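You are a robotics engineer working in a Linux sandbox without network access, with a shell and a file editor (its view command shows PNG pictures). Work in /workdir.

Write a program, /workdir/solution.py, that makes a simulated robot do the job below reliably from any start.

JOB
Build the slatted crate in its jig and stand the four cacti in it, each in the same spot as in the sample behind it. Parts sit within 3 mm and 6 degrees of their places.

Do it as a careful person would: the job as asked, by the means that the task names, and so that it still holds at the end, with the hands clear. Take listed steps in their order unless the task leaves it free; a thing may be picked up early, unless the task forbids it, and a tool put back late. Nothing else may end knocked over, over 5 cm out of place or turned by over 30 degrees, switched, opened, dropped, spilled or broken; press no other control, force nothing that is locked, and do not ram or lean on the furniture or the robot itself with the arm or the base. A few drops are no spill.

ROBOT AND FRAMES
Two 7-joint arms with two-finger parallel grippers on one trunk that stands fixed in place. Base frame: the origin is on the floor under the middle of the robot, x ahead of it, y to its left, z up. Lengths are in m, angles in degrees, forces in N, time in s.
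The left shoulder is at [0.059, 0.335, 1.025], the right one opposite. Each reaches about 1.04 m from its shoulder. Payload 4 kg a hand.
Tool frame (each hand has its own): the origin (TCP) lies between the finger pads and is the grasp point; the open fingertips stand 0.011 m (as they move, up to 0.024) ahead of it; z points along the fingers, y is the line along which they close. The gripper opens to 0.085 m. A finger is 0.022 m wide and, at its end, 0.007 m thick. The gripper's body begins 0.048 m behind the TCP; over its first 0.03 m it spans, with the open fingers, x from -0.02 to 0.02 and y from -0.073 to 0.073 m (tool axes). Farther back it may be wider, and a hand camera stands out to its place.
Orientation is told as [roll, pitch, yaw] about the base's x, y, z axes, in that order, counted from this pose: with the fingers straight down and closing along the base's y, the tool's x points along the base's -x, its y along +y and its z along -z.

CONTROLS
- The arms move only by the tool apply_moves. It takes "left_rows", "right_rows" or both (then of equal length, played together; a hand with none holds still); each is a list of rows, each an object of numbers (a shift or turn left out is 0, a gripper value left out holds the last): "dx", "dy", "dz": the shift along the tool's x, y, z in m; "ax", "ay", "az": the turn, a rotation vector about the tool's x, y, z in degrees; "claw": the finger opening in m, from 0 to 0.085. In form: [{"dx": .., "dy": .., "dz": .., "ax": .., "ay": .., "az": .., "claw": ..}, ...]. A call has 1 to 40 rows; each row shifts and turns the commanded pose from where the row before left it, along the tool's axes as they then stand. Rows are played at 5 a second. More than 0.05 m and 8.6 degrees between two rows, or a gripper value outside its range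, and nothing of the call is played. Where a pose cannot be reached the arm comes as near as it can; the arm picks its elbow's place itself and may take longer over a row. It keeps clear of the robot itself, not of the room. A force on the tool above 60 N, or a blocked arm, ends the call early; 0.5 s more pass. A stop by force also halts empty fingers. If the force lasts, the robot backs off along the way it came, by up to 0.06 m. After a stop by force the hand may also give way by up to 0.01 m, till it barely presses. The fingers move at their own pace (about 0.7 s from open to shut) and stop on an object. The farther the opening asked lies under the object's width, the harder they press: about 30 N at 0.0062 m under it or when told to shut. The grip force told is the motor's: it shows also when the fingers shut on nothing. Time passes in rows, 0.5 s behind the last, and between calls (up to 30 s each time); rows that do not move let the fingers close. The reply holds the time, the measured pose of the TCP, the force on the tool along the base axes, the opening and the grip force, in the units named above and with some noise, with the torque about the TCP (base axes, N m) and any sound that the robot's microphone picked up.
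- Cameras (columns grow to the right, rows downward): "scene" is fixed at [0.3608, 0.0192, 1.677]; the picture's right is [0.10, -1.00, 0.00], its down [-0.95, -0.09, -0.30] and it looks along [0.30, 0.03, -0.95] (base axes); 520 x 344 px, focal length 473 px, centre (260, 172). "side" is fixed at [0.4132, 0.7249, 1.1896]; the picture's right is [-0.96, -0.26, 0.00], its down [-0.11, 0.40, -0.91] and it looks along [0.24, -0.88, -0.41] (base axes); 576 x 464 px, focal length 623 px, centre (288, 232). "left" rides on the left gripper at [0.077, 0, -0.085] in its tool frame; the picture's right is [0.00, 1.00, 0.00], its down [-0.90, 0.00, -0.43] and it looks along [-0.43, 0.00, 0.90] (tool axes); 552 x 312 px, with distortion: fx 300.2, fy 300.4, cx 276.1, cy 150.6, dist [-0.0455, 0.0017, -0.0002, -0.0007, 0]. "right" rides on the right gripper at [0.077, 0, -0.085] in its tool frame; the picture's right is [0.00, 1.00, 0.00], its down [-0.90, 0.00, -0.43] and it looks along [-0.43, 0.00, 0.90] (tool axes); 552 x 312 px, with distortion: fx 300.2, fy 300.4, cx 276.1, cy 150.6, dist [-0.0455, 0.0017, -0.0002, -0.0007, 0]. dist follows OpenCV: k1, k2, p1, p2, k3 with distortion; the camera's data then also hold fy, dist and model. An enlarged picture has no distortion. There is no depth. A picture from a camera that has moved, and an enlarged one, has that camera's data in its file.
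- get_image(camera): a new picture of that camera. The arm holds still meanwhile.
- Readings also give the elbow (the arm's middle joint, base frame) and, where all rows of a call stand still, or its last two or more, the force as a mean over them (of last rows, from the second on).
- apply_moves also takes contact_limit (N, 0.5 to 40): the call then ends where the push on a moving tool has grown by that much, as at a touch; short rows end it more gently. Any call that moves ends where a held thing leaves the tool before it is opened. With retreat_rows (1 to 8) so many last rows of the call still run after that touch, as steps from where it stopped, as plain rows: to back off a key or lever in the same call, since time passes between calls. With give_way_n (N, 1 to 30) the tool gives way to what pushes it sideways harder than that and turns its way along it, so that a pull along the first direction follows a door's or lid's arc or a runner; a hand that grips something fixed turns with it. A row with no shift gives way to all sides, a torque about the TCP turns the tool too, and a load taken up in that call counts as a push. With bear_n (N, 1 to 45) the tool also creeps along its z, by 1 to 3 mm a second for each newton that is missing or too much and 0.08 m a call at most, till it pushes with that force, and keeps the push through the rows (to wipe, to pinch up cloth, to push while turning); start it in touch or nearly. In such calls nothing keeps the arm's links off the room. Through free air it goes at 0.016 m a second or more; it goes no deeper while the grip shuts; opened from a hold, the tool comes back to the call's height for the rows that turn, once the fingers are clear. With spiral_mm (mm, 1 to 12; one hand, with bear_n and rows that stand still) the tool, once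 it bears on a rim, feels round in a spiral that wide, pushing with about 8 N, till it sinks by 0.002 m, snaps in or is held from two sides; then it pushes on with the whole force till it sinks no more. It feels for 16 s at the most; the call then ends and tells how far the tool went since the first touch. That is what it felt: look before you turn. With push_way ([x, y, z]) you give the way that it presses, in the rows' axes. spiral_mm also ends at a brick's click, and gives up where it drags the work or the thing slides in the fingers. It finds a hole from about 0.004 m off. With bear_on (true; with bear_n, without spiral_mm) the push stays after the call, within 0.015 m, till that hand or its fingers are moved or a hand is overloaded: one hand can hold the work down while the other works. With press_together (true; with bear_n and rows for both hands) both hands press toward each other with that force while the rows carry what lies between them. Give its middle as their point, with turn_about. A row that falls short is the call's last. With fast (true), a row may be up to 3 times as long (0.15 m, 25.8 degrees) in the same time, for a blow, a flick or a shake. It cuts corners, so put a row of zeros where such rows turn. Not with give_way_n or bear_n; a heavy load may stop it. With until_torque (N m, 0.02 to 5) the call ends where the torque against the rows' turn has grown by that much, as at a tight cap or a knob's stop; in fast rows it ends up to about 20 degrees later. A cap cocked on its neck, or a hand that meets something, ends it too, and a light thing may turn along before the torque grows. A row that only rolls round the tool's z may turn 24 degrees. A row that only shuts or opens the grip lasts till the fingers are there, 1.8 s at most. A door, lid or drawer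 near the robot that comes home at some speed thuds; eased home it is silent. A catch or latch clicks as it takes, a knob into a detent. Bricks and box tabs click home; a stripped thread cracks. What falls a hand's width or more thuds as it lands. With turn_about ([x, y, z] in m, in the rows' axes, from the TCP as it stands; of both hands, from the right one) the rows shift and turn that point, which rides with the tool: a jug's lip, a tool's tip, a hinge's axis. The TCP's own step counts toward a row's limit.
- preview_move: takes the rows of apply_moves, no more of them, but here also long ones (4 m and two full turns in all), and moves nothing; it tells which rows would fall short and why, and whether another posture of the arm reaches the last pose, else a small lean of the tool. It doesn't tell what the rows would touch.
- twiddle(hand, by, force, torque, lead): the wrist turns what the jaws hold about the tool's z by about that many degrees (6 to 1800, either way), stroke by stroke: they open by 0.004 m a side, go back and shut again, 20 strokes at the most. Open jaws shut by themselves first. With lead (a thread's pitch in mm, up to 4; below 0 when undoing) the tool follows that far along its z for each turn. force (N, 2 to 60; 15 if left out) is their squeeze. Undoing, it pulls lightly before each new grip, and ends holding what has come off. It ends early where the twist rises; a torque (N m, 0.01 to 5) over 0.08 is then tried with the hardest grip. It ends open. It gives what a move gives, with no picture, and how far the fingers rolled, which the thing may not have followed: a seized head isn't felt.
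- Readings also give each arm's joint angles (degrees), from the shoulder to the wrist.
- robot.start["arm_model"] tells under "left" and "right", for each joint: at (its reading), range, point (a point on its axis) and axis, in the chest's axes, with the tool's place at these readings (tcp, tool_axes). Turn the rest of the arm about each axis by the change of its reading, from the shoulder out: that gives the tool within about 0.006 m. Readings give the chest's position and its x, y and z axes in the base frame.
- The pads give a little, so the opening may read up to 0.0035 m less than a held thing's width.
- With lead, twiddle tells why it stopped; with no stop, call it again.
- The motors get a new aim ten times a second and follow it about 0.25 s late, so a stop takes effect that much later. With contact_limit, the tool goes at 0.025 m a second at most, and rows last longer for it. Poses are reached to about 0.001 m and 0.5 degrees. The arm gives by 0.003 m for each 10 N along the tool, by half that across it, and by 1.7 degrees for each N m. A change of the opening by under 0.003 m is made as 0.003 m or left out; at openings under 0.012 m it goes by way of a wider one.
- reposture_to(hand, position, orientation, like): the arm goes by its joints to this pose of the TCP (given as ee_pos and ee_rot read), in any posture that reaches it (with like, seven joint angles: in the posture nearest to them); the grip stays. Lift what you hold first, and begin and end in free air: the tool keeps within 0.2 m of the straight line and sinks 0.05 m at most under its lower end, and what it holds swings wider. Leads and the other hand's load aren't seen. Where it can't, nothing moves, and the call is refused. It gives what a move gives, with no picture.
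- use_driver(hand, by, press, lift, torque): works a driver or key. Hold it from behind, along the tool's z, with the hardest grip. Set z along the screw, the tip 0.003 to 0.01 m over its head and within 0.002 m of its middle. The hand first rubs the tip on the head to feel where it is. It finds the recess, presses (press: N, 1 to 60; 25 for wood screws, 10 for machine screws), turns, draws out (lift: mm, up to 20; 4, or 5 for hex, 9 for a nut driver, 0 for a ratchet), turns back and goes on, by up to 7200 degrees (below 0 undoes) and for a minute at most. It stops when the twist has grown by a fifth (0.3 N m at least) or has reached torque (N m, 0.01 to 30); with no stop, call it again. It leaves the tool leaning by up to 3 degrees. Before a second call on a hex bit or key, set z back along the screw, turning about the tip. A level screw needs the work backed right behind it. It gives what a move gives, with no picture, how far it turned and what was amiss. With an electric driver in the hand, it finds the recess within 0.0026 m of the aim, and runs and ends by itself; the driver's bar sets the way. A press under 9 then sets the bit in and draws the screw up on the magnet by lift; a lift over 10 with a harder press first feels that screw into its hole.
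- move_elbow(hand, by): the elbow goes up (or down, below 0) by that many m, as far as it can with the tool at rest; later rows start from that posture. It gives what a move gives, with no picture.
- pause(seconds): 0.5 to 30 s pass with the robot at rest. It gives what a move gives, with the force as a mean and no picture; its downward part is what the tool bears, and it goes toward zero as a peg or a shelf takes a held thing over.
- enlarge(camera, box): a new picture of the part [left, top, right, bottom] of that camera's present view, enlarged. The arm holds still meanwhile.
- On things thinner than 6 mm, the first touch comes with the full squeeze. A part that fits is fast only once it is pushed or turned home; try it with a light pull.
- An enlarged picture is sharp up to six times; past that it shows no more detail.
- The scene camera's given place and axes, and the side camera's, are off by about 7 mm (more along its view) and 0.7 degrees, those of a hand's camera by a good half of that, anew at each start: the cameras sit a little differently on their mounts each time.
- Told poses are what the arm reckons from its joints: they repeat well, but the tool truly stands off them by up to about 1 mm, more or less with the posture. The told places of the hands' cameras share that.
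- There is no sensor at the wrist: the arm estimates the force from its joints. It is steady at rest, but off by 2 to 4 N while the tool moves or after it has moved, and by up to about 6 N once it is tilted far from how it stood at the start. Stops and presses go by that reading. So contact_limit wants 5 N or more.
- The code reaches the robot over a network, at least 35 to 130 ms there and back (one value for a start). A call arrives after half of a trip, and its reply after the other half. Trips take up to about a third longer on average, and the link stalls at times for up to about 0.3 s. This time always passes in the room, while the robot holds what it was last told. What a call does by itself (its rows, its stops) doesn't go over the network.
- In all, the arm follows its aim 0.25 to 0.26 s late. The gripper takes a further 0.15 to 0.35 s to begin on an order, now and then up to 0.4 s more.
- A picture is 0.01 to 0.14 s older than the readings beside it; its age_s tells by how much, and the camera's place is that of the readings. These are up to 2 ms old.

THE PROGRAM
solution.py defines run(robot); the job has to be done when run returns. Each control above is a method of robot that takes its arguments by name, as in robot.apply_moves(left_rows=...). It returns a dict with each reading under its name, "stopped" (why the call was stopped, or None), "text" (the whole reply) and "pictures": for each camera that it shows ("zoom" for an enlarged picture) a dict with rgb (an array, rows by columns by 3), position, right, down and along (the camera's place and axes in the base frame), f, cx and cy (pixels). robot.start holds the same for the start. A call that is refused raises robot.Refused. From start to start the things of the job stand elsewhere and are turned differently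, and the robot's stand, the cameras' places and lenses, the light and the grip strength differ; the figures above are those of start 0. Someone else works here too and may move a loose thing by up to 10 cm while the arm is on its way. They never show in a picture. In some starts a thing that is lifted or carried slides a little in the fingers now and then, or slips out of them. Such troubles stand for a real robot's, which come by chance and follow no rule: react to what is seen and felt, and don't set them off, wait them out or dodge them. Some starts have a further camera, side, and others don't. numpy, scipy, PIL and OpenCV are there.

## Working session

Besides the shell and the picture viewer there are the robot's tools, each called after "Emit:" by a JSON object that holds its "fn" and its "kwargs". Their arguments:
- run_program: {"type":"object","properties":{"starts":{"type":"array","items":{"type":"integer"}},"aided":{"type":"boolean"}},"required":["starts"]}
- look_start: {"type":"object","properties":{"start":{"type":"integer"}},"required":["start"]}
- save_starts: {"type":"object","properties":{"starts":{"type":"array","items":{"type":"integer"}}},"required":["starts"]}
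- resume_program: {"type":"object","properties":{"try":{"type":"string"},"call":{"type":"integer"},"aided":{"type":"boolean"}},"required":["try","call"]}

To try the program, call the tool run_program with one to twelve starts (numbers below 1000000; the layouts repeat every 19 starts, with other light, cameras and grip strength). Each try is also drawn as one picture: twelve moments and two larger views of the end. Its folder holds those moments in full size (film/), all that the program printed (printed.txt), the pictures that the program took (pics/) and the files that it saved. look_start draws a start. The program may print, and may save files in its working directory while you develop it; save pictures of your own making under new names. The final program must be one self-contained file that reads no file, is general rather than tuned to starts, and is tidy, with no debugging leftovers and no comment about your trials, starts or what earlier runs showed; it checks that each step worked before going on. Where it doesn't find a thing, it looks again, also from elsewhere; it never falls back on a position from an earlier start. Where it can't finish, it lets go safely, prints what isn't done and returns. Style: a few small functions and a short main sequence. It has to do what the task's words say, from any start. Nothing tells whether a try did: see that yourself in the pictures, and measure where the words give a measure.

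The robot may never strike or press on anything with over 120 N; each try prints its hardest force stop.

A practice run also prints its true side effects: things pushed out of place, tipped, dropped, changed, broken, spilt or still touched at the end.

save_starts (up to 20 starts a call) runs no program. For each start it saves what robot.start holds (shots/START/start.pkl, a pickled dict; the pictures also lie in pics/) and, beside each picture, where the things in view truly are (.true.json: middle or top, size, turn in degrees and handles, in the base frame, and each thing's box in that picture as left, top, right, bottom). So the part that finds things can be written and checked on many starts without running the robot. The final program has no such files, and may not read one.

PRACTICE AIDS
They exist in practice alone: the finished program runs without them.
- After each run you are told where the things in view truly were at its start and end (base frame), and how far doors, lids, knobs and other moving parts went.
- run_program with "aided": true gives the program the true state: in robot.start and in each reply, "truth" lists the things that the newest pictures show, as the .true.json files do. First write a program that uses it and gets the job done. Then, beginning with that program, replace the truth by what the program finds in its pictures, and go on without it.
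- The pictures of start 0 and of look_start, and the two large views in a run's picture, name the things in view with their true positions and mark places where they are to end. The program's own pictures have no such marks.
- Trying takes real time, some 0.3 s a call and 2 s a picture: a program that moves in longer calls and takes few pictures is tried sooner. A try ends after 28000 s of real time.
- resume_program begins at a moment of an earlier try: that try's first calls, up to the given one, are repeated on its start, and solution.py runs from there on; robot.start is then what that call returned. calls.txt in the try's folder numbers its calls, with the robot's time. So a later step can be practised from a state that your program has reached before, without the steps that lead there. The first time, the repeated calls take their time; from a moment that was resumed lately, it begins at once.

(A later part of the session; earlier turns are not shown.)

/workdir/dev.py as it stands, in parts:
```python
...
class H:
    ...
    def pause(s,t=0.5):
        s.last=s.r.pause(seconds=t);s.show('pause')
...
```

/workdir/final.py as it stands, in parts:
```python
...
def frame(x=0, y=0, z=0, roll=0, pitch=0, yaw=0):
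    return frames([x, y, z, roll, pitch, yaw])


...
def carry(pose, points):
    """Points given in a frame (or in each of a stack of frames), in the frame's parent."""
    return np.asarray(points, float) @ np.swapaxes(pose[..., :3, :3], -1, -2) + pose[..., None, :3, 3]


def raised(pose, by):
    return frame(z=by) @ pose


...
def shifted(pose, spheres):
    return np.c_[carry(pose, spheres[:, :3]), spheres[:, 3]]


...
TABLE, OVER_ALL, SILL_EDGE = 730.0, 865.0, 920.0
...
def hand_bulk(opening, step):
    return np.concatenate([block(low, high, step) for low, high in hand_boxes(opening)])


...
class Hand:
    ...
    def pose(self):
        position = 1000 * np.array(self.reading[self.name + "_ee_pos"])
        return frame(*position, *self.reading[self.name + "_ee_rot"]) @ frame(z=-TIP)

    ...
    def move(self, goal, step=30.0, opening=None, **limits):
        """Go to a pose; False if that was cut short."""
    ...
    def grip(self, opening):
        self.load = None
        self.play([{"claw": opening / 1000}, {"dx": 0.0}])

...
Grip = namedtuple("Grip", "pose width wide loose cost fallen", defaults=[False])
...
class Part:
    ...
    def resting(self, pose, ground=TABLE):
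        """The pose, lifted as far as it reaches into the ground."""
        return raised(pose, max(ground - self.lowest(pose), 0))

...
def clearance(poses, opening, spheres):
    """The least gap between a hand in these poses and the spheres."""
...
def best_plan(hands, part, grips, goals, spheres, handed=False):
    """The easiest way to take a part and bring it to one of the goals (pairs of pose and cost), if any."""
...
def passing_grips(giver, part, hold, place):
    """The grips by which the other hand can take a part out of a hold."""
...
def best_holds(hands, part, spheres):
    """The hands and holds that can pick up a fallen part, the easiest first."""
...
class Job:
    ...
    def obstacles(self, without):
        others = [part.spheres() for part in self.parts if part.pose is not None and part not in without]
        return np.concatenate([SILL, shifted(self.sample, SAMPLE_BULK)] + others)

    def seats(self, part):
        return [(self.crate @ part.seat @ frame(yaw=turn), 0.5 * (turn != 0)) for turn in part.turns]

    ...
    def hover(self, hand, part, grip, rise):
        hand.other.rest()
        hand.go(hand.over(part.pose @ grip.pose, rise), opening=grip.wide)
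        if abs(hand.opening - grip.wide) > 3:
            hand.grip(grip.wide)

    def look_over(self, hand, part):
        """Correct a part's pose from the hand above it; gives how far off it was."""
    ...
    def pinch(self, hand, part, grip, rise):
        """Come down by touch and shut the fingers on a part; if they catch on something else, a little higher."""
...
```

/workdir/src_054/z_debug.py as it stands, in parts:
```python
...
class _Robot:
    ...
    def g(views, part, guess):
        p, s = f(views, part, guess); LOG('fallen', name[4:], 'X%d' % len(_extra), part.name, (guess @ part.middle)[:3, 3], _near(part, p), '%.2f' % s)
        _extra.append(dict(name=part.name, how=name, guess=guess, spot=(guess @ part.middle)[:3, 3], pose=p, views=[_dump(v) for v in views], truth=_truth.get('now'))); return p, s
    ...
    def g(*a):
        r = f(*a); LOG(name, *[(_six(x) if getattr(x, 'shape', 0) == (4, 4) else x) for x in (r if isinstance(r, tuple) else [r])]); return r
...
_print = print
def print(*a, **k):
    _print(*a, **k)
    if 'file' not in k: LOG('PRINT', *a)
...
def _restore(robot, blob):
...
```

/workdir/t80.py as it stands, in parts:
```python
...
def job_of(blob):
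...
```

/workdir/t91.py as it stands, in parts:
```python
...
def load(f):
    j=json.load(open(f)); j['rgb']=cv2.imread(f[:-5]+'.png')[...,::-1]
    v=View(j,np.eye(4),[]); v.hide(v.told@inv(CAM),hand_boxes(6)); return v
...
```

```bash
cd /workdir && cat src/z_debug.py; cat rs.sh; cat lg2.py; ls tries | tail -30
```

```text
# ======== debug wrapper (not part of the final file)
import pickle, time, traceback, os
_log = open('log.txt', 'w'); _n = [0]; _truth = {}; _t = [0.0]; _pic = [0]
np.set_printoptions(precision=1, suppress=True, linewidth=200)
def LOG(*a):
    print('%5.0f' % _t[0], *a, file=_log); _log.flush()
def _six(p): return np.r_[p[:3, 3], angles(p)]
class _Robot:
    def __init__(s, r): s.r = r; s.start = r.start; s.Refused = r.Refused; s.calls = 0; s.note(r.start)
    def note(s, o):
        if 'time' in o: _t[0] = o['time']
        if 'truth' in o:
            _truth['now'] = o['truth']
            for x in o['truth']:
                if 'cactus' in x['name']:
                    c = 1000 * np.array(x['centre']); old = _truth.get(x['name']); _truth[x['name']] = c
                    if old is not None and norm(old - c) > 4 and x['foot_top_z'][0] < 0.735: LOG('MOVED', x['name'], old, c, 'tilt', x['tilt'])
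    def __getattr__(s, name):
        def call(**k):
            try: o = getattr(s.r, name)(**k)
            except Exception as e:
                LOG('REFUSED', name, str(e)[:300]); raise
            s.calls += 1; s.note(o); _pic[0] = s.calls
            if name not in ('enlarge', 'pause'):
                h = 'left' if 'left_rows' in k or k.get('hand') == 'left' else 'right'
                head = ' | '.join(l for l in o['text'].split('\n') if l.strip() and not l.startswith(('time', 'left_', 'right_', 'chest', 'left joints', 'right joints')))
                if name != 'apply_moves' or o['stopped'] or 'contact_limit' in k or 'claw' in k[h + '_rows'][0] and 'dx' not in k[h + '_rows'][0] or len(head) > 60:
                    LOG('  #%d' % s.calls, name[:5], h[0], k.get('contact_limit', ''), (1000 * np.array(o[h + '_ee_pos'])), 'F', o[h + '_wrist_force'], 'w %.1f' % (1000 * o[h + '_gripper_width']), 'g', o[h + '_grasp_force'], o['stopped'] or '', head[:400], o[h + '_joint angles'] if 'reach' in head else '')
            return o
        return call
_View = View.__init__
def _vi(s, *a):
    _View(s, *a); s.id = _pic[0]; s._hands = a[2]
View.__init__ = _vi
def _dump(v): return dict(id=v.id, told=v.told, pose=v.pose.copy(), f=v.f, centre=v.centre, free=np.packbits(v.free), hands=v._hands, screens=v.screens)
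_rec = []; _extra = []
_locate = locate
def locate(views, model, guess, spread, pivot=None):
    t = time.time(); pose, score = _locate(views, model, guess, spread, pivot)
    import sys
    f = sys._getframe(1); who = f.f_code.co_name
    if who == '<listcomp>' and f.f_back.f_code.co_name != 'fit_cactus': f = f.f_back; who = f.f_code.co_name
    if who == 'fit_held': who = 'measure'
    if who == 'standing': f = f.f_back; who = f.f_code.co_name if f.f_code.co_name != '<listcomp>' else 'fit_standing'
    if who not in ('fit_cactus', 'calibrate', 'fit_standing', 'fit_fallen') and f.f_back.f_code.co_name != 'fit_cactus':
        part = f.f_locals.get('part'); part = f.f_locals.get('side', part); isp = part is not None and model in (part.model, part.outline, part.shape)
        pv = guess if pivot is None else pivot
        extra = ''
        if isp and 'now' in _truth:
            mid = carry(pose, [(0, 0, 0)])[0]; key = part.name.split()[0] if 'cactus' in part.name else part.name
            c = [x for x in _truth['now'] if key in x['name'] and 'dresser' not in x['name']]
            if c:
                x = min(c, key=lambda x: norm(1000 * np.array(x['centre'][:2]) - mid[:2]))
                extra = 'true %s top %.0f yaw %s tilt %s' % (1000 * np.array(x['centre']), 1000 * x['foot_top_z'][1], x['yaw'], x['tilt'])
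        LOG('  L%d' % len(_rec), who[:7], [v.id for v in views], part.name if isp else 'marks', 'd', _six(inv(pv) @ pose @ inv(guess) @ pv), '%.2f' % score, _six(pose) if isp else '', extra)
        _rec.append(dict(views=[_dump(v) for v in views], guess=guess, pose=pose, spread=spread, pivot=pivot, name=part.name if isp else 'marks',
                         traces=[(tr[0].id, tr[0].pixels(carry(pose, tr[2])).astype('f4')) for tr in traced(views, model, pose)], truth=_truth.get('now')))
    return pose, score
_fit = fit_cactus; _fits = []
def fit_cactus(views, kind, spot, w):
    name = [k for k in KINDS if KINDS[k] is kind][0]
    r = _fit(views, kind, spot, w); r[1] > 0.4 and LOG('  fit', [v.id for v in views], spot[:2], name, _six(r[0])[[0, 1, 5]], '%.2f' % r[1])
    _fits.append(dict(views=[_dump(v) for v in views], spot=spot, name=name, truth=_truth.get('now'))); return r
_best = best_plan
def best_plan(hands, part, *a, **k):
    t = time.time(); p = _best(hands, part, *a, **k)
    LOG('plan', part.name, *(('%.1f' % p.cost, p.hand.name, p.hand.turn_of(part.pose @ p.grip.pose), p.hand.turn_of(p.goal @ p.grip.pose), p.grip.width, p.goal[:3, 3]) if p else [None]), '%.1fs' % (time.time() - t)); return p
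_resc = Job.best_rescue
def _resc2(job, part, place):
    global best_plan
    t = time.time(); keep = best_plan; best_plan = _best; r = _resc(job, part, place); best_plan = keep
    if r and r[2].hand is r[0]: LOG('rescue direct', r[0].name, 'w', r[1].width, _six(part.pose @ r[1].pose), 'to', _six(r[2].goal @ r[1].pose))
    elif r:
        m = meeting(r[0], r[1], r[2].grip, place)[0]
        LOG('rescue', r[0].name, 'w', r[1].width, _six(part.pose @ r[1].pose), 'meet', _six(m @ r[1].pose), _six(m @ r[2].grip.pose), '%.1fs' % (time.time() - t))
    else: LOG('rescue None')
    return r
Job.best_rescue = _resc2
def _near(part, p):
    key = part.name.split()[0] if 'cactus' in part.name else part.name
    c = [x for x in _truth.get('now', []) if key in x['name'] and 'dresser' not in x['name']]
    if not c or p is None: return ''
    x = min(c, key=lambda x: norm(1000 * np.array(x['centre']) - (p @ part.middle)[:3, 3]))
    return 'mid %s tilt %.0f true %s tilt %s' % ((p @ part.middle)[:3, 3], np.degrees(np.arccos(np.clip(p[2, 2], -1, 1))), 1000 * np.array(x['centre']), x['tilt'])
def _wrapfit(name):
    f = globals()[name]
    def g(views, part, guess):
        p, s = f(views, part, guess); LOG('fallen', name[4:], 'X%d' % len(_extra), part.name, (guess @ part.middle)[:3, 3], _near(part, p), '%.2f' % s)
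        _extra.append(dict(name=part.name, how=name, guess=guess, spot=(guess @ part.middle)[:3, 3], pose=p, views=[_dump(v) for v in views], truth=_truth.get('now'))); return p, s
    globals()[name] = g
_wrapfit('fit_fallen')
_leads = Job.leads
def _leads2(s, part):
    _extra.append(dict(name=part.name, how='leads', scan=[_dump(v) for v in s.views], earlier=[_dump(v) for v in s.before if hasattr(v, 'id')], first=[_dump(v) for v in s.first_views if hasattr(v, 'id')], truth=_truth.get('now'), state=pickle.dumps(_state(s))))
    LOG('leads X%d' % (len(_extra) - 1), [(x['name'][-10:], x['centre'], x['tilt']) for x in _truth.get('now', []) if x['tilt'] > 3 and 'dresser' not in x['name']])
    return _leads(s, part)
Job.leads = _leads2
def _wrap(name):
    f = globals()[name]
    def g(*a):
        r = f(*a); LOG(name, *[(_six(x) if getattr(x, 'shape', 0) == (4, 4) else x) for x in (r if isinstance(r, tuple) else [r])]); return r
    globals()[name] = g
for _k in ('find_fixture', 'find_sample', 'best_order', 'calibrate'): _wrap(_k)
_print = print
def print(*a, **k):
    _print(*a, **k)
    if 'file' not in k: LOG('PRINT', *a)
import copy
_states = {}
def _bare(r): return {k: v for k, v in r.items() if k not in ('pictures', 'truth')}
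def _state(job):
    hs = []
    for h in job.hands:
        lens = copy.copy(h.lens); lens.rgb = lens.shades = lens.colours = lens.free = None; lens.white = lens.white.astype('u1') * 0
        hs.append(dict(name=h.name, reading=_bare(h.reading), side=h.side, aim=h.aim, shoulder=h.shoulder, mount=h.mount, camera=h.camera, lens=dict(lens.__dict__)))
    return dict(hands=hs, start=_bare(job.hands[0].robot.start), crate=job.crate, sample=job.sample,
                parts=[(type(p).__name__, p.name, p.pose, p.seat, p.done) for p in job.parts], fixtures=job.fixtures)
_go_at = Job.go_at
def _go(s, part):
    if 'views' not in _states: _states['views'] = pickle.dumps([(cv2.imencode('.jpg', v.rgb.astype('u1'), [1, 97])[1].tobytes(), _dump(v)) for v in s.first_views])
    n = s.hands[0].robot.calls; _states[n] = pickle.dumps(_state(s)); LOG('state', n, part.name)
    return _go_at(s, part)
Job.go_at = _go
def _restore(robot, blob):
    st = pickle.loads(blob); job = Job.__new__(Job); robot.start = st['start']; robot.calls = _CALL; job.hands = []
    for d in st['hands']:
        h = Hand.__new__(Hand); h.__dict__.update(d); h.robot = robot; h.load = None
        h.lens = View.__new__(View); h.lens.__dict__.update(d['lens']); job.hands.append(h)
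    job.hands = tuple(job.hands); job.hands[0].other, job.hands[1].other = job.hands[::-1]
    job.crate, job.sample, job.views, job.parts, job.fixtures = st['crate'], st['sample'], [], [], st.get('fixtures'); job.first_views = []
    for jpg, v in pickle.loads(_VIEWS) if '_VIEWS' in globals() else []:
        t = v['told']; job.first_views.append(View(dict(rgb=cv2.imdecode(np.frombuffer(jpg, 'u1'), 1), right=t[:3, 0], down=t[:3, 1], along=t[:3, 2], position=t[:3, 3] / 1000, f=v['f'], cx=v['centre'][0] + .5, cy=v['centre'][1] + .5), inv(t) @ v['pose'], v['hands']))
    job.views = job.first_views; job.before = []
    if job.first_views and job.first_views[0].pose[0, 3] > job.first_views[2].pose[0, 3]: job.first_views = job.first_views[2:] + job.first_views[:2]
    for cls, name, pose, seat, done in st['parts']:
        p = Cactus(name.split()[0], seat) if cls == 'Cactus' else globals()[cls](name, pose, seat)
        p.pose, p.done = pose, done; job.parts.append(p)
    if job.fixtures is None:
        y = job.crate[1, 3]; job.fixtures = [shifted(job.crate, JIG_BULK), shifted(frame(683, y + 185, TABLE), SLAT_RACK_BULK), shifted(frame(752, y - 195, TABLE), SIDE_RACK_BULK)]
    return job
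_run = run
def run(robot):
    t = time.time()
    try: _run(_Robot(robot))
    except Exception:
        LOG(traceback.format_exc()); raise
    finally:
        pickle.dump(dict(rec=_rec, fits=_fits, states=_states, extra=_extra), open('rec.pkl', 'wb')); LOG('real time %.0f' % (time.time() - t))
_end = _run
def _run(robot):
    _end(robot)
    seen = {}
    for r in _rec:
        for x in r['truth'] or []:
            if 'side' in x['name'] or 'floor' in x['name']: seen[(x['name'], x['centre'][0] > 0.68 and 'side' in x['name'])] = x
    LOG('END', [(x['name'][-5:], x['centre'], x['tilt']) for x in seen.values()])
#!/bin/bash
# rs.sh run:start [t0 t1] : recovery summary
d=$(ls -d runs/${1%%:*}_start${1##*:}); awk -v a=${2:-0} -v b=${3:-99999} '$1>=a && $1<=b' $d/log.txt | grep "DROPPED\|PRINT\|leads\|fallen\|rescue\|REFUSED\|Error\|thud" | sed 's/  */ /g; s/end slat/slat/g; s/ cactus//g; s/-0\. /0 /g; s/\[ /[/g; s/\([0-9]\)\.[0-9]\([] ]\)/\1\2/g; s/\. / /g;s/\.\]/]/g' | cut -c1-150 | awk '{k=$0; sub(/^ *[0-9]+ /,"",k); if(k!=p1 && k!=p2)print; p2=p1; p1=k}'
# compact log with only the best of each group of measure fits
import sys,re,subprocess
out=subprocess.run(['./lg.sh']+sys.argv[1:4]+['L[0-9]* sight\\|lean'],capture_output=True,text=True).stdout.split('\n'); buf=[]
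def flush():
    if buf: print(re.sub(r' measure \[\d+, \d+\]',' m%d'%len(buf),max(buf,key=lambda l:float(l.split('] ')[2].split()[0])))); buf.clear()
for l in out:
    if ' measure ' in l:
        if buf and buf[0].split('] ')[0].split('[')[1]!=l.split('] ')[0].split('[')[1]: flush()
        buf.append(l)
    else: flush(); print(l.replace('the force on the tool',''))ls: cannot access 'tries': No such file or directory
```

```bash
cd /workdir && grep -n "PRINT\|held thing" runs/055_start57/log.txt runs/055_start64/log.txt runs/055_start59/log.txt | cut -c1-330; ls runs/055_start59 runs/055_start59/film; cat runs/055_start59/printed.txt | head -40
```

```text
runs/055_start57/log.txt:178:  723   #486 apply l  [740.5 194.3 849.9] F [-0.7, -0.9, 0.7] w 0.0 g 19.6 stopped in row 4 (left hand): the held thing left the tool; the commanded pose is now the measured one stopped in row 4 (left hand): the held thing left the tool; the commanded pose is now the measured one 
runs/055_start57/log.txt:179:  723 PRINT end slat: it slipped out of the fingers
runs/055_start57/log.txt:193:  761   #511 apply l  [739.4 194.5 779.1] F [0.2, 0.7, -0.1] w 0.0 g 19.5 stopped in row 5 (left hand): the held thing left the tool; the commanded pose is now the measured one stopped in row 5 (left hand): the held thing left the tool; the commanded pose is now the measured one 
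runs/055_start57/log.txt:194:  761 PRINT end slat: it slipped out of the fingers
runs/055_start57/log.txt:269:  971   #640 apply l  [740.7 230.7 856.6] F [0.3, -2.4, 0.0] w 0.0 g 19.8 stopped in row 5 (left hand): the held thing left the tool; the commanded pose is now the measured one stopped in row 5 (left hand): the held thing left the tool; the commanded pose is now the measured one 
runs/055_start57/log.txt:270:  971 PRINT end slat: it slipped out of the fingers
runs/055_start64/log.txt:156:  700   #456 apply r  [627.  144.3 799.8] F [0.6, 0.9, -1.5] w 0.0 g 29.4 stopped in row 5 (right hand): the held thing left the tool; the commanded pose is now the measured one stopped in row 5 (right hand): the held thing left the tool; the commanded pose is now the measured one 
runs/055_start64/log.txt:157:  700 PRINT end slat: it slipped out of the fingers
runs/055_start64/log.txt:200:  832   #533 apply l  [740.2 144.3 898.8] F [-0.8, 0.2, 0.6] w 0.0 g 28.9 stopped in row 8 (left hand): the held thing left the tool; the commanded pose is now the measured one heard: thud | stopped in row 8 (left hand): the held thing left the tool; the commanded pose is now the measured one 
runs/055_start64/log.txt:201:  832 PRINT end slat: it slipped out of the fingers
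runs/055_start64/log.txt:215:  870   #558 apply l  [743.3 144.3 778.8] F [-0.2, 0.2, 0.5] w 0.0 g 29.0 stopped in row 6 (left hand): the held thing left the tool; the commanded pose is now the measured one stopped in row 6 (left hand): the held thing left the tool; the commanded pose is now the measured one 
runs/055_start64/log.txt:216:  870 PRINT end slat: it slipped out of the fingers
runs/055_start59/log.txt:203:  817   #504 apply l  [626.3 230.4 873. ] F [1.1, -1.5, -1.4] w 0.0 g 27.7 stopped in row 6 (left hand): the held thing left the tool; the commanded pose is now the measured one stopped in row 6 (left hand): the held thing left the tool; the commanded pose is now the measured one 
runs/055_start59/log.txt:204:  817 PRINT end slat: it slipped out of the fingers
runs/055_start59/log.txt:218:  875   #535 apply r  [ 678.7 -224.4  993.7] F [1.7, 0.5, 0.4] w 5.9 g 0.1 stopped in row 39 (left hand): the held thing left the tool; the commanded pose is now the measured one stopped in row 39 (left hand): the held thing left the tool; the commanded pose is now the measured one 
runs/055_start59/log.txt:224:  879 PRINT end slat: it slipped out of the fingers
runs/055_start59/log.txt:251:  948 PRINT end slat: the fingers did not get hold of it
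runs/055_start59/log.txt:268: 1064   #658 apply l  [620.5 183.6 998.9] F [0.2, 0.5, -2.5] w 24.9 g 0.0 stopped in row 2 (right hand): the held thing left the tool; the commanded pose is now the measured one heard: thud | stopped in row 2 (right hand): the held thing left the tool; the commanded pose is now the measured one 
runs/055_start59/log.txt:269: 1064 PRINT end slat: the hands cannot be brought together
runs/055_start59/log.txt:270: 1065 PRINT end slat: it slipped out of the fingers
runs/055_start59/log.txt:283: 1098 PRINT end slat: it is not where it was seen
runs/055_start59/log.txt:299: 1198   #742 apply r  [ 682.1 -187.1  757.3] F [1.3, 1.4, 2.2] w 10.9 g 0.1 stopped in row 2 (right hand): the held thing left the tool; the commanded pose is now the measured one stopped in row 2 (right hand): the held thing left the tool; the commanded pose is now the measured one 
runs/055_start59/log.txt:303: 1205 PRINT end slat: the fingers did not get hold of it
runs/055_start59/log.txt:319: 1305   #809 apply r  [ 681.4 -183.4  757.2] F [-0.1, 2.0, -1.1] w 14.0 g 0.1 stopped in row 2 (right hand): the held thing left the tool; the commanded pose is now the measured one stopped in row 2 (right hand): the held thing left the tool; the commanded pose is now the measured one 
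runs/055_start59/log.txt:320: 1307 PRINT end slat: it slipped out of the fingers
runs/055_start59/log.txt:335: 1358   #839 apply r  [ 600.6 -360.2  955.1] F [0.6, 1.5, -0.9] w 4.5 g 0.1 stopped in row 10 (right hand): the held thing left the tool; the commanded pose is now the measured one heard: thud | stopped in row 10 (right hand): the held thing left the tool; the commanded pose is now the measured one 
runs/055_start59/log.txt:336: 1358 PRINT end slat: it slipped out of the fingers
runs/055_start59/log.txt:349: 1390 PRINT end slat: it is not where it was seen
runs/055_start59/log.txt:368: 1658 PRINT end slat: it is not where it was seen
runs/055_start59/log.txt:387: 1927 PRINT end slat: it is not where it was seen
runs/055_start59/log.txt:393: 2093 PRINT Stopped, as the end slat could not be put in its place. Not done: end slat, end slat, barrel cactus, column cactus, cluster cactus, saguaro cactus.
runs/055_start59:
calls.txt
film
film.png
log.txt
pics
printed.txt
rec.pkl
solution.py

runs/055_start59/film:
00_0s.png
01_53s.png
02_102s.png
03_204s.png
04_323s.png
05_498s.png
06_687s.png
07_846s.png
08_1052s.png
09_1441s.png
10_1777s.png
11_2107s.png
end slat: it slipped out of the fingers
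end slat: it slipped out of the fingers
end slat: the fingers did not get hold of it
end slat: the hands cannot be brought together
end slat: it slipped out of the fingers
end slat: it is not where it was seen
end slat: the fingers did not get hold of it
end slat: it slipped out of the fingers
end slat: it slipped out of the fingers
end slat: it is not where it was seen
end slat: it is not where it was seen
end slat: it is not where it was seen
Stopped, as the end slat could not be put in its place. Not done: end slat, end slat, barrel cactus, column cactus, cluster cactus, saguaro cactus.
```

```bash
cd /workdir && cat t84.py; cat mkt.sh; cat tests/go_on.py; cat tests/stress.py; cat ed.py; cat mk.sh
```

```text
from t80 import *
def show(job,part):
    place=carry(job.crate,[(-60,-130,180)])[0]; t=time.time(); R=job.best_rescue(part,place)
    if not R: return 'None %.0fs'%(time.time()-t)
    hand,hold,plan=R; s='%s w%d %s '%(hand.name,hold.width,np.round(six(part.pose@hold.pose)))
    if plan.hand is hand: return s+'direct %s %.0fs'%(np.round(six(plan.goal@hold.pose)),time.time()-t)
    m=meeting(hand,hold,plan.grip,place)[0]; return s+'meet %s %s %.0fs'%(np.round(angles(m@hold.pose)),np.round(angles(m@plan.grip.pose)),time.time()-t)
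if __name__=='__main__':
  for a in sys.argv[1:]:
    run,i,j=a.split('/'); r=Run(run); X=pickle.load(open(r.d+'/rec.pkl','rb'))['extra']; job=job_of(X[int(i)]['state']); e=X[int(j)]
    part=[p for p in job.parts if p.name==e['name'] and not p.done][0]; part.pose=part.resting(e['pose']); print(a,show(job,part))
#!/bin/bash
# mkt.sh test.py [run:start call] : solution = final + debug + test (with a saved state)
cd /workdir; ./mk.sh >/dev/null
if [ -n "$2" ]; then python3 - "$2" "$3" >> solution.py <<'P'
import sys,glob,pickle,base64,zlib
d=glob.glob('runs/'+sys.argv[1].replace(':','*_start'))[0]; S=pickle.load(open(d+'/rec.pkl','rb'))['states']
print('_AT = 0'); print('_CALL =', sys.argv[2])
print('import base64, zlib\n_STATE = zlib.decompress(base64.b64decode(%r))'%base64.b64encode(zlib.compress(S[int(sys.argv[2])])))
if 'views' in S: print('_VIEWS = base64.b64decode(%r)'%base64.b64encode(S['views']))
P
fi
cat $1 >> solution.py; python3 -m py_compile solution.py && echo ok

def _run(robot):
    first = robot.start
    job = _restore(robot, _STATE)
    for h in job.hands:
        h.reading = first; h.aim = h.pose
    for part in [p for p in job.parts if not p.done][:N]:
        job.install(part)
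    for h in job.hands: h.rest()
_drop = dict(plan=[], left=None)
_lift = Job.lift
def _lift2(s, hand, part, *a):
    _drop['left'] = _drop['plan'].pop(0) if _drop['plan'] and part is _drop['part'] else None
    return _lift(s, hand, part, *a)
Job.lift = _lift2
_play = Hand.play
def _play2(s, rows, **k):
    n = _drop['left']
    if n is None or not s.load or k: return _play(s, rows, **k)
    if n >= len(rows) - 1:
        _drop['left'] = max(n - len(rows) - 2, 0); return _play(s, rows, **k)
    _drop['left'] = None; w = s.opening
    rows = [dict(r) for r in rows[:n + 3]]; rows[n]['claw'] = (w + 8) / 1000
    _play(s, rows, **k); _play(s, [{'dx': 0.0}]); _play(s, [{'claw': 0.0}, {'dx': 0.0}]); LOG('DROPPED at', _six(s.pose))
    return False
Hand.play = _play2
def _stress(job, seed, share):
    rng = np.random.default_rng(seed); bad = []; out = []
    for part in [p for p in job.parts if not p.done]:
        if isinstance(part, Slat) and any(isinstance(b, Side) or b.seat[1, 3] == part.seat[1, 3] for b in bad): continue
        n = int(rng.integers(6, 24 if isinstance(part, Slat) else 34)); _drop.update(plan=[n] if rng.random() < share else [], part=part); tag = len(_drop['plan']); t = _t[0]
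        try: job.install(part)
        except Stuck as e: bad.append(part)
        if tag or not part.done: out.append('%s n%d@%d %s' % (part.name.split()[0], n, t, 'ok' if part.done else 'FAIL'))
        if len(bad) > 1: break
    job.put_back()
    for h in job.hands: h.rest()
    _print(out)
def print(*a, **k):
    if 'file' in k: _print(*a, **k)
    else: LOG('PRINT', *a)
def _run(robot):
    if '_STATE' in globals(): job = _restore(robot, _STATE)
    else: job = Job(robot); job.survey()
    _stress(job, int(1e4 * abs(job.hands[0].mount[0, 3])) + SEED, SHARE)
SEED, SHARE = 0, 0.7
def sub(path, a, b, n=1):
    path='/workdir/src/'+[f for f in __import__('os').listdir('/workdir/src') if f.startswith(path)][0]
    s=open(path).read(); assert s.count(a)>=1, (path,a); open(path,'w').write(s.replace(a,b) if n==0 else s.replace(a,b,n))
def between(path, a, b, new):
    path='/workdir/src/'+[f for f in __import__('os').listdir('/workdir/src') if f.startswith(path)][0]
    s=open(path).read(); i=s.index(a); j=s.index(b,i) if b else len(s); open(path,'w').write(s[:i]+new+s[j:])
#!/bin/bash
cd /workdir; cat src/a_base.py src/b_vision.py src/c_parts.py src/d_survey.py src/e_job.py > final.py
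if [ "$1" = final ]; then cp final.py solution.py; else cat final.py src/z_debug.py > solution.py; fi
python3 -m py_compile solution.py && wc -l final.py
```

```bash
cd /workdir && cat src/b_vision.py src/d_survey.py
```

```text
# ---------------------------------------------------------------- fitting models to pictures
# A model is a function of a view and a pose. It gives pairs of an image and of edge pieces
# (in the thing's own frame) at which that image falls by about 1 toward the outside.

def fall(image, pixels, gap):
    """How much an image falls across some pixels; for one in colour, how much it changes either way."""
    if image.ndim == 3:
        return norm([fall(channel, pixels, gap) for channel in cv2.split(image)], axis=0)
    return read(image, pixels - gap) - read(image, pixels + gap)


def wooden(pieces):
    return lambda view, pose: [(view.white / 45, pieces)]


def fingertips(opening):
    """The long edges of the dark fingertips, as their own hand's camera sees them."""
    inner, outer = opening / 2 - 0.3, opening / 2 + 6.5
    lines = [(4, 16, inner), (7, 4, outer), (16, 4, -inner), (4, 7, -outer)]
    pieces = np.concatenate([moved(frame(pitch=-90), edges([(a, y), (b, y)], 11, False, 0.25)) for a, b, y in lines])
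    return lambda view, pose: [(-view.shades.max(axis=2), pieces)]


def wireframe(boxes):
    """The visible edges of a wooden thing made of boxes, in any pose; those of its outline count twice."""
    boxes = np.array(boxes, float)
    lines = [line for low, high in boxes for line in itertools.permutations(lattice(*zip(low, high)), 2)]
    pieces = np.concatenate([pieces_of(a, b, 2.5) for a, b in lines if (a != b).sum() == 1 and norm(a - b) > 2])
    forward = (pieces[:, 1] > pieces[:, 0]).any(axis=1)

    def model(view, pose):
        eye = carry(inv(pose), [view.pose[:3, 3]])[0]
        outward = np.cross(pieces[:, 0] - eye, pieces[:, 1] - pieces[:, 0])
        inner = struck(boxes, eye, pieces[:, 0] + 0.3 * outward / norm(outward, axis=1, keepdims=True))
        covered = struck(boxes + [[0.1], [-0.1]], eye, pieces[:, 0], 1)
        return [(1.3 * view.colours["pale"], pieces[~inner]), (view.shades / 0.45, pieces[forward & ~covered])]
    return model


def traced(views, model, pose):
    """The model's edges that each view can see: view, image, points, and 1 mm outward in pixels."""
    for view in views:
        for image, pieces in model(view, pose):
            pieces = pieces[view.sees(carry(pose, pieces[:, 0]))]
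            if len(pieces):
                along = np.diff(view.pixels(moved(pose, pieces)), axis=1)[:, 0]
                outward = along[:, ::-1] * [-1, 1] / norm(along, axis=1, keepdims=True)
                yield view, image, pieces[:, 0], outward * view.scale(pose[:3, 3])


def agreement(traces, poses):
    """For each pose, the share of the model's edges that the pictures bear out."""
    total, count = np.zeros(len(poses)), 1
    for view, image, points, outward in traces:
        pixels = view.pixels(carry(poses, points))
        gap = outward * max(1.3, 1.3 / norm(outward[0]))
        total += np.clip(fall(image, pixels, gap), -0.3, 1).sum(axis=1)
        count += len(points)
    return total / count


def matched(traces, pose, span):
    """The steepest fall of the image within a span across each edge piece."""
    matches = []
    for view, image, points, outward in traces:
        scale = norm(outward[0])
        offsets = np.linspace(-1, 1, 25) * max(span, 1.5 / scale)
        pixels = view.pixels(carry(pose, points))
        line = pixels[:, None] + offsets[:, None] * outward[:, None]
        falls = fall(image, line, outward[:, None] * max(0.35, 1 / scale))
        peak = falls.max(axis=1)
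        crest = np.clip(falls - 0.8 * peak[:, None], 0, None) + 1e-9
        found = pixels + outward * (crest @ offsets / crest.sum(axis=1))[:, None]
        weight = ramp(peak, 0.1, 0.5) * (falls[:, [0, -1]].max(axis=1) < 0.9 * peak) * min(1.0, scale / 2)
        matches.append((view, points, found, outward * weight[:, None] / scale ** 2))
    return matches


def adjusted(matches, place, spread, start, tolerance):
    """The values, each within about its spread, for which place(values, view) fits the matches."""
    def misfit(shares):
        gaps = [((view.pixels(carry(place(shares * spread, view), points)) - found) * across).sum(axis=1)
                for view, points, found, across in matches]
        gaps = np.concatenate(gaps + [[]]) / tolerance
        return np.r_[np.sign(gaps) * np.sqrt(np.log1p(gaps ** 2)), 4 * shares]
    return least_squares(misfit, start / spread, max_nfev=25).x * spread


def locate(views, model, guess, spread, pivot=None):
    """The pose near the guess that fits best, and its agreement.

    The spread bounds the shifts and turns, which are taken in the pivot's frame."""
    pivot = guess if pivot is None else pivot
    spread, local = np.maximum(spread, 0.01), inv(pivot) @ guess

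    def place(values, view=None):
        return pivot @ frames(values) @ local

    traces = list(traced(views, model, guess))
    if not traces:
        return guess, 0.0
    points = carry(local, np.concatenate([trace[2] for trace in traces]))
    levers = [norm(np.delete(points, axis, axis=1), axis=1).mean() for axis in range(3)]
    grain = max(1.0, 1.2 / max(norm(trace[3][0]) for trace in traces))
    steps = grain * np.r_[1, 1, 1, np.degrees(1 / np.array(levers))]
    grid = lattice(*[step * np.arange(-count, count + 1) for step, count in zip(steps, spread // steps)])
    grid = grid[np.argsort(norm(grid / spread, axis=1) * CHANCE.random(len(grid)))[:25000]]
    few = [(view, image, points[::len(points) // 90 + 1], outward[::len(points) // 90 + 1])
           for view, image, points, outward in traces]
    scores = np.concatenate([agreement(few, place(some)) for some in np.array_split(grid, len(grid) // 500 + 1)])
    values = grid[np.argmax(scores - 0.02 * norm(grid / spread, axis=1))]
    for span in (1.6, 1.0, 0.7):
        traces = list(traced(views, model, place(values)))
        values = adjusted(matched(traces, place(values), span), place, spread, values, 0.3 * span * grain)
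    return place(values), agreement(traces, place(values[None]))[0]


# ---------------------------------------------------------------- surveying the table

# A pattern lists a colour, its weight, and the points over a thing's foot that show it.
JIG_LOOK = [("board", 1, ring(61, 78, 6)), ("white", 1, ring(42, 56, 16)), ("table", 0.5, ring(76, 96, 0))]
SLAT_RACK_LOOK = [("board", 1, ring(105, 52, 5)), ("table", 1, ring(118, 65, 0)),
                  ("board", 0.5, lattice([-80, -40, 0, 40, 80], [-18, 18], [5]))]
SIDE_RACK_LOOK = [("board", 1, ring(46, 73, 5)[:15]), ("table", 1, ring(58, 86, 0)[:15]),
                  ("table", -1, ring(25, 60, 60)), ("board", -1, ring(20, 50, 55)), ("green", -1, ring(25, 60, 65)),
                  ("white", 0.5, lattice([-25, 23], [-58, 58], [73]))]
SAMPLE_LOOK = [("green", 1, lattice([-17.5, 17.5], [-23, 23], [46, 54, 62])), ("green", -1, ring(50, 58, 50)),
               ("table", -1, ring(50, 58, 50)), ("white", 0.5, lattice([-42, 42], [-58, 58], [59]))]
PLANT_LOOK = [("green", 1, axis(36, 43, 50)), ("green", -1, ring(24, 24, 40))]
BARE_LOOK = [("table", 1, np.r_[ring(26, 26, 0), ring(12, 12, 0)])]


def evidence(views, pattern, places):
    """How well the views show a pattern at each of some places, which are spots or poses."""
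    total = 0
    for colour, weight, points in pattern:
        shown, seen = 0, 0.2
        for view in views:
            pixels = view.pixels(places[:, None] + points if places.ndim == 2 else carry(places, points))
            free = read(view.free, pixels, order=0)
            shown, seen = shown + free * read(view.colours[colour], pixels), seen + free
        total = total + weight * (shown / seen).mean(axis=1)
    return total / sum(max(weight, 0) for _, weight, _ in pattern)


def table_spots(step):
    return lattice(np.arange(480, 980, step), np.arange(-480, 420, step), [TABLE])


def find_fixture(views, pattern, taken):
    """Where a jig or rack stands on the table, away from the poses taken, and how clear that is."""
    spots = table_spots(8)
    for pose in taken:
        spots = spots[norm(spots - pose[:3, 3], axis=1) > 120]
    spots = spots[evidence(views, pattern, spots).argmax()] + lattice(*[np.arange(-8, 9, 2)] * 2, [0])
    scores = evidence(views, pattern, spots)
    return frame(*spots[scores.argmax()]), scores.max()


def find_sample(views, crate):
    """Roughly where the sample stands behind the jig."""
    spots = crate[:3, 3] + lattice(np.arange(100, 320, 3), np.arange(-200, 200, 3), [22])
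    best = (-np.inf, None)
    for yaw in range(-42, 43, 6):
        pattern = [(colour, weight, carry(frame(yaw=yaw), points)) for colour, weight, points in SAMPLE_LOOK]
        scores = evidence(views, pattern, spots)
        if scores.max() > best[0]:
            best = (scores.max(), frame(*spots[scores.argmax()], yaw=yaw))
    return best[1]


def best_order(scores):
    """The kinds, hole by hole, that suit a table of scores best, and their lead over the next best order."""
    totals = {order: sum(row[kind] for row, kind in zip(scores, order)) for order in itertools.permutations(KINDS)}
    first, second = sorted(totals, key=totals.get, reverse=True)[:2]
    return first, totals[first] - totals[second]


def likely_spots(views, spots, count):
    """The spots at which something slim and green stands, the clearest first."""
    scores, found = evidence(views, PLANT_LOOK, spots), []
    while len(found) < count and scores.max() > 0.3:
        found.append(spots[scores.argmax()])
        scores[norm(spots - found[-1], axis=1) < 25] = 0
    return found


def fit_cactus(views, kind, spot, within):
    """The best pose of this kind of cactus standing near a spot, and its agreement."""
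    yaws, model = [0] if kind.turns is ALL_ROUND else range(0, 360, 45), cactus_model(kind)
    fits = [locate(views, model, frame(*spot, yaw=yaw), [within, within, 0, 0, 0, 24]) for yaw in yaws]
    pose, score = max(fits, key=lambda fit: fit[1])
    colours = [(colour, weight, carry(pose, points) - pose[:3, 3]) for colour, weight, points in crown(kind)]
    colours.append((kind.pot, 1, lattice([-11], [-5, 0, 5], [10, 19])))
    return pose, (score + evidence(views, colours, pose[None, :3, 3])[0]) / 2


def likely_poses(views, part, spots, count):
    """The poses near the spots, standing, leaning or lying, that look most like a part."""
    def likeness(middles):
        return evidence(views, part.look, middles.reshape(-1, 4, 4) @ inv(part.middle)).reshape(middles.shape[:-2])

    spots = spots[evidence(views, [(part.look[0][0], 1, axis(0))], spots) > 0.75]
    if not len(spots):
        return []
    rolls = CHANCE.choice([-90, -90, -65, -35, 0, 35, 65, 90, 90] if part.flat else [5, 30, 55, 75, 90, 90], 30000)
    poses = frames(np.c_[CHANCE.choice(spots, len(rolls)), rolls, 0 * rolls, CHANCE.uniform(0, 360, len(rolls))])
    poses = poses @ frames(lattice(*[[0]] * 5, CHANCE.choice(part.turns, len(rolls))))
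    poses = poses[np.argsort(-likeness(poses))[:count]]
    for size in np.geomspace(5, 0.8, 16):
        tried = poses[:, None] @ frames(np.r_[[[0] * 6], CHANCE.normal(0, size, (59, 6))] * [1, 1, 1, 2, 2, 2])
        scores = likeness(tried)
        poses = tried[np.arange(len(poses)), scores.argmax(axis=1)]
    scores = scores.max(axis=1)
    return list(poses[np.argsort(-scores)[:(scores > 0.3).sum()]] @ inv(part.middle))


def vouched(views, part, pose, scores):
    """The mean of the views' scores for a pose, by how much of the part each can see; less for what none sees."""
    seen = np.array([view.sees(carry(pose, part.bulk[:, :3])) for view in views])
    return seen.mean(axis=1) @ scores / max(seen.mean(axis=1).sum(), 1.5) * seen.any(axis=0).mean()


def fit_standing(views, part, guess):
    """The best pose of a wooden part that stands upright near a guess, and its agreement."""
    pose = part.resting(frames(values_of(guess @ part.middle) * [1, 1, 1, 0, 0, 1]) @ inv(part.middle), TABLE + 12)
    for spread in ((20, 14, 16, 0, 0, 7), (20, 2, 3, 0, 3, 3)):
        pose, _ = locate(views, part.model, pose, spread)
    return pose, vouched(views, part, pose, [part.standing(view, pose, (3, 2, 0, 0, 0, 2))[1] for view in views])


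def fit_fallen(views, part, guess):
    """The best pose of a part that stands, leans or lies near a guess, and its agreement."""
    spot, best, tried = part.centre(guess), (guess, 0.0), []
    spots = spot + lattice(*[np.arange(-24, 25, 3)] * 2, np.arange(-15, 13, 3))
    for pose in [guess] + likely_poses(views, part, spots, 40):
        if len(tried) < 8 and all(part.apart(pose, other) > 8 for other in tried):
            tried.append(pose)
            pose, joint = locate(views, part.shape, pose, (3, 3, 3, 7, 4, 4 if part.flat else 25), pose @ part.middle)
            single = [locate([view], part.shape, pose, (3, 3, 0, 0, 0, 2), frame(*spot))[1] for view in views]
            score = vouched(views, part, pose, (2 * np.array(single) + joint) / 3)
            best = max(best, (pose, score), key=lambda fit: fit[1])
    fits = [fit_standing(views, part, pose) for pose in (guess, guess @ frame(yaw=180), best[0]) if part.flat]
    return max((fit for fit in fits if fit[1] > 0.58), key=lambda fit: fit[1], default=best)


def fit_held(views, part, expected, pivot):
    """The best pose of a part that may have slid or turned between the fingertips (the pivot), and its agreement."""
    fits, wide = [], lattice([0, -11, 11, -22, 22] if part.flat else [0], [0, -11, 11, -22, 22, -33, 33])
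    for changes in (wide[:3], wide[3:]):
        guesses = [pivot @ frame(x, pitch=turn) @ inv(pivot) @ expected for x, turn in changes]
        fits += [locate(views, part.outline, guess, part.wobble, pivot) for guess in guesses]
        pose, score = max(fits, key=lambda fit: fit[1] - 0.005 * sum(mismatch(fit[0], expected)))
        if score > 0.52:
            break
    return pose, score


def calibrate(hand, crate):
    """Learn how the hand's camera sits on its mount, from the crate's floor and the fingers; gives the floor's pose."""
    floor, matches, tips = wooden(FLOOR_EDGES), [], {}
    hand.other.rest()
    for yaw, pitch, distance in ((0, -12, 290), (90, 10, 260), (270, 0, 270), (180, 25, 250),
                                 (135, 15, 300), (45, 0, 310), (0, 0, 250)):
        hand.move(hand.aiming(crate[:3, 3], distance, yaw * hand.side, pitch), opening=AJAR)
        view = hand.look(carry(crate, FLOOR_EDGES[:, 0]), 20)
        tips[view.with_fingers()] = hand.pose
        for height in (0, -10, 10, -20, 20):
            pose, _ = locate([view], floor, raised(crate, height), [24, 24, 0, 0, 0, 6])
            pose, score = locate([view], floor, pose, [4, 4, 14, 1, 1, 1])
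            if score > 0.72:
                matches += matched(traced([view], floor, pose), pose, 0.7)
                break
        if len(matches) == 4:
            break
    if len(matches) < 3:
        raise Stuck("the crate's floor cannot be made out")

    def place(values, view):
        return view.pose @ inv(view.told @ frames(values[:6])) @ tips.get(view, crate @ frames(values[6:]))

    values, spread = np.zeros(12), np.array([12, 12, 25, 2, 2, 2, 30, 30, 0.3, 0.1, 0.1, 10])
    for tolerance in (10, 2):
        values = adjusted(matches, place, spread, values, tolerance)
    for view in tips:
        pose, _ = locate([view], fingertips(hand.opening), place(values, view), [0, 3, 0, 0, 0, 0])
        matches += matched(traced([view], fingertips(hand.opening), pose), pose, 0.7)
    for tolerance in (2, 0.4):
        values = adjusted(matches, place, spread, values, tolerance)
    hand.mount = frames(values[:6])
    return crate @ frames(values[6:])
```

```bash
cd /workdir && cat t80.py; cat > t92.py <<'E'
from t80 import *
run,i,j=sys.argv[1].split('/'); r=Run(run); X=pickle.load(open(r.d+'/rec.pkl','rb'))['extra']; job=job_of(X[int(i)]['state']); e=X[int(j)]
part=[p for p in job.parts if p.name==e['name'] and not p.done][0]; part.pose=part.resting(e['pose'])
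place=carry(job.crate,[(-60,-130,180)])[0]; spheres=job.obstacles([part])
for hand,hold in best_holds(job.hands,part,np.concatenate([spheres]+job.fixtures))[:30]:
    G=list(passing_grips(hand,part,hold,place))
    body = shifted(raised(hold.pose, 2 * TABLE), hand_bulk(hold.wide, 7))
    gaps=[clearance([raised(g.pose, 2 * TABLE + by) for by in (0, 25, 60)], g.width+22, body) for g in part.grips]
    plan=best_plan([hand.other], part, G, job.seats(part), spheres, handed=True)
    print(hand.name,hold.width,'%.1f'%hold.cost,np.round(six(part.pose@hold.pose)),np.round(hold.pose[:3,3]),'gap %.1f'%max(gaps),len(G),'%.1f'%min([g.cost for g in G],default=99), plan and '%.1f'%plan.cost)
E
python3 t92.py 055:59/2/3
```

```text
# why is there no rescue?  t80.py run:start X(leads with state) X(fit)
from t73 import *
def job_of(blob):
    st=pickle.loads(blob); job=Job.__new__(Job); job.hands=[]
    for d in st['hands']:
        h=Hand.__new__(Hand); h.__dict__.update(d); h.load=None; job.hands.append(h)
    job.hands[0].other,job.hands[1].other=job.hands[::-1]
    job.crate,job.sample,job.fixtures,job.parts=st['crate'],st['sample'],st['fixtures'],[]
    for cls,name,pose,seat,done in st['parts']:
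        p=Cactus(name.split()[0],seat) if cls=='Cactus' else globals()[cls](name,pose,seat); p.pose,p.done=pose,done; job.parts.append(p)
    return job
if __name__=='__main__':
    r=Run(sys.argv[1]); X=pickle.load(open(r.d+'/rec.pkl','rb'))['extra']; job=job_of(X[int(sys.argv[2])]['state']); e=X[int(sys.argv[3])]
    part=[p for p in job.parts if p.name==e['name'] and not p.done][0]; part.pose=part.resting(e['pose']); print(six(part.pose),six(job.crate))
    sp=job.obstacles([part]); fx=np.concatenate(job.fixtures); rows=[]
    for hand,hold in itertools.product(job.hands,part.fallen_grips()):
        pose=raised(part.pose@hold.pose,LANDING)
        rows.append((hand.name,hold.width,six(pose),clearance([pose],hold.wide,part.spheres()),hand.strain(pose),clearance(way(hand,pose,30),hold.wide,sp),clearance(way(hand,pose,30),hold.wide,fx)))
    rows=[x for x in rows if x[4]<np.inf]
    for w in {x[1] for x in rows}:
        for x in sorted([x for x in rows if x[1]==w],key=lambda x:-min(x[3]+2,x[5],x[6]))[:6]: print(x[0],x[1],x[2],np.array(x[3:]))
    t=time.time(); R=best_rescue(job.hands,part,job.seats(part),sp,fx,carry(job.crate,[(-60,-130,180)])[0]); print(time.time()-t, R and (R[0].name,R[1].width,six(part.pose@R[1].pose)))
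right 19 0.0 [ 675. -189.  729.    0.    0. -163.] [-31.  -7.  -0.] gap 3.9 0 99.0 None
right 19 1.5 [ 676. -188.  729.    0.   12. -163.] [-32.  -7.  -0.] gap 0.0 0 99.0 None
right 19 1.5 [ 673. -189.  729.    0.  -12. -163.] [-30.  -6.  -0.] gap 8.9 14 6.2 8.0
right 19 3.5 [ 668. -191.  729.    0.    0. -163.] [-24.  -6.  -0.] gap 0.0 0 99.0 None
right 19 2.2 [ 674. -188.  729.   -9.    0. -163.] [-31.  -7.   1.] gap 5.7 2 10.2 10.9
right 19 2.2 [ 675. -190.  729.    9.    0. -163.] [-31.  -6.  -1.] gap 1.6 0 99.0 None
right 19 3.5 [ 681. -186.  729.    0.    0. -163.] [-38.  -7.  -0.] gap 9.2 8 6.6 7.3
right 19 5.0 [ 669. -190.  729.    0.   12. -163.] [-25.  -6.  -0.] gap 0.0 0 99.0 None
right 19 5.0 [ 682. -186.  729.    0.   12. -163.] [-39.  -7.  -0.] gap 0.1 0 99.0 None
right 80 5.0 [ 644. -194.  717.   -0.   12.  107.] [  1. -18.   2.] gap 0.0 0 99.0 None
right 80 5.0 [ 644. -194.  717.    0.  -12.  -73.] [  1. -18.   2.] gap 0.0 0 99.0 None
right 19 5.0 [ 667. -191.  729.    0.  -12. -163.] [-23.  -6.  -0.] gap 2.1 0 99.0 None
right 19 5.8 [ 682. -187.  729.    9.    0. -163.] [-38.  -7.  -1.] gap 8.5 8 7.5 8.2
right 19 5.8 [ 668. -190.  729.   -9.    0. -163.] [-24.  -6.   1.] gap 0.4 0 99.0 None
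right 19 5.8 [ 668. -192.  729.    9.    0. -163.] [-24.  -6.  -1.] gap 0.0 0 99.0 None
right 19 5.0 [ 680. -187.  729.    0.  -12. -163.] [-37.  -7.  -0.] gap 14.6 20 0.4 2.6
left 80 6.5 [ 645. -198.  718.    0.   24.  107.] [  0. -17.  -1.] gap 0.0 0 99.0 None
right 80 6.5 [ 645. -198.  718.    0.   24.  107.] [  0. -17.  -1.] gap 0.0 0 99.0 None
left 80 6.5 [ 645. -198.  718.    0.  -24.  -73.] [  0. -17.  -1.] gap 0.0 0 99.0 None
right 80 6.5 [ 645. -198.  718.    0.  -24.  -73.] [  0. -17.  -1.] gap 0.0 0 99.0 None
```

```bash
cd /workdir && cat > tests/flat.py <<'E'

def _run(robot):
    global SQUEEZE
    first = robot.start
    job = _restore(robot, _STATE)
    for h in job.hands:
        h.reading = first; h.aim = h.pose
    part = [p for p in job.parts if not p.done][0]; hand = job.hands[1]; out = []
    for x, pitch, squeeze in VARIANTS:
        SQUEEZE = squeeze; res = []
        for rep in range(3):
            def hold():
                across = np.cross(part.pose[:3, 0], part.pose[:3, 1]); heading = np.degrees(np.arctan2(across[0], -across[1]))
                s = max((-1, 1), key=lambda s: carry(part.pose, [(s * 30, 0, 0)])[0, 0]); mid = carry(part.pose, [(s * x, 0, 0)])[0]
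                yaw = heading if abs((heading + 162 + 180) % 360 - 180) < 90 else heading + 180
                return Grip(inv(part.pose) @ frame(*mid, yaw=yaw) @ frame(0, 0, 0, 0, pitch) @ frame(z=-6), 19, 30, 30, 0, True)
            g = hold(); job.hover(hand, part, g, 40); job.look_over(hand, part); g = hold(); job.hover(hand, part, g, 40); job.look_over(hand, part)
            try:
                job.pinch(hand, part, g, 40); w = hand.opening; z = hand.pose[2, 3]; low = hand.aim
                hand.load, part.grip = part, g
                hand.move(raised(low, 4), 2); hand.reading = robot.pause(seconds=8); hand.move(raised(low, 1), 2)
                res.append('%.1f/%.1f@%.1f' % (w, hand.opening, z)); hand.grip(30); hand.move(raised(hand.aim, 40), 8)
            except Stuck as e:
                res.append(str(e)[:12]); hand.grip(30); hand.move(raised(hand.aim, 20), 8)
        _print(x, pitch, squeeze, res)
VARIANTS = [(35, 0, 8), (35, 0, 4), (28, -12, 8), (31, -12, 4), (42, 12, 8), (31, -12, 8)]
E
./mkt.sh tests/flat.py 055:59 731
```

```text
ok
```

Emit:
{"fn": "resume_program", "kwargs": {"try": "055_start59", "call": 731, "aided": true}}

```text
start 59: the program crashed; ended at 1335 s after 97 calls; force stops 0; side effects: none; picture: runs/056_start59/film.png
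truly, at the start (base frame, m): slatted crate side middle [0.726, -0.185, 0.769], turned -90.0 degrees; slatted crate side middle [0.774, -0.185, 0.769], turned -90.0 degrees; eared end slat middle [0.626, 0.231, 0.744], turned -90.0 degrees; eared end slat middle [0.626, 0.195, 0.744], turned -90.0 degrees; eared end slat middle [0.626, 0.159, 0.744], turned -90.0 degrees; eared end slat middle [0.74, 0.231, 0.744], turned -90.0 degrees; eared end slat middle [0.74, 0.195, 0.744], turned -90.0 degrees; eared end slat middle [0.74, 0.159, 0.744], turned -90.0 degrees; big potted barrel cactus middle [0.522, -0.072, 0.76], turned -165.0 degrees; big potted cluster cactus middle [0.744, 0.125, 0.77], turned -147.0 degrees; big potted saguaro cactus middle [0.869, -0.12, 0.777], turned -65.0 degrees; big potted column cactus middle [0.623, -0.227, 0.772], turned 62.0 degrees; dresser cornice middle [0.537, 0.4, 0.739], turned -90.0 degrees; dresser shelf middle [0.601, 0.385, 0.748], turned -90.0 degrees; dresser shelf middle [0.659, 0.385, 0.748], turned -90.0 degrees; plate rack middle [0.74, 0.385, 0.787], turned -90.0 degrees
truly, at the end (base frame, m): slatted crate side middle [0.635, 0.01, 0.773], turned 90.0 degrees; slatted crate side middle [0.723, 0.01, 0.773], turned -90.0 degrees; eared end slat middle [0.631, -0.157, 0.731], turned -145.0 degrees; eared end slat middle [0.679, -0.047, 0.776], turned -90.0 degrees; eared end slat middle [0.679, -0.047, 0.757], turned -90.0 degrees; eared end slat middle [0.74, 0.231, 0.744], turned -90.0 degrees; eared end slat middle [0.679, 0.068, 0.776], turned -90.0 degrees; eared end slat middle [0.679, 0.068, 0.757], turned -90.0 degrees; big potted barrel cactus middle [0.522, -0.072, 0.76], turned -165.0 degrees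; big potted cluster cactus middle [0.529, 0.031, 0.77], turned -152.0 degrees; big potted saguaro cactus middle [0.869, -0.12, 0.777], turned -65.0 degrees; big potted column cactus middle [0.625, -0.229, 0.772], turned 63.0 degrees; crate floor middle [0.679, 0.01, 0.742], turned -90.0 degrees; finished sample crate middle [0.87, 0.014, 0.792], turned -66.0 degrees; dresser cornice middle [0.537, 0.4, 0.739], turned -90.0 degrees; dresser shelf middle [0.601, 0.385, 0.748], turned -90.0 degrees
35 0 8 ['the fingers ', '19.3/18.8@729.7', '19.3/19.3@729.9']
35 0 4 ['it slipped o', '19.3/19.3@729.7', '18.8/18.8@729.8']
Traceback (most recent call last):
  File "solution.py", line 1779, in run
    try: _run(_Robot(robot))
         ~~~~^^^^^^^^^^^^^^^
  File "solution.py", line 1813, in _run
    g = hold(); job.hover(hand, part, g, 40); job.look_over(hand, part); g = hold(); job.hover(hand, part, g, 40); job.look_over(hand, part)
                                              ~~~~~~~~~~~~~^^^^^^^^^^^^
  File "solution.py", line 1379, in look_over
    raise Lost(part, "it is not where it was seen")
<run_path>.Lost: it is not where it was seen
```

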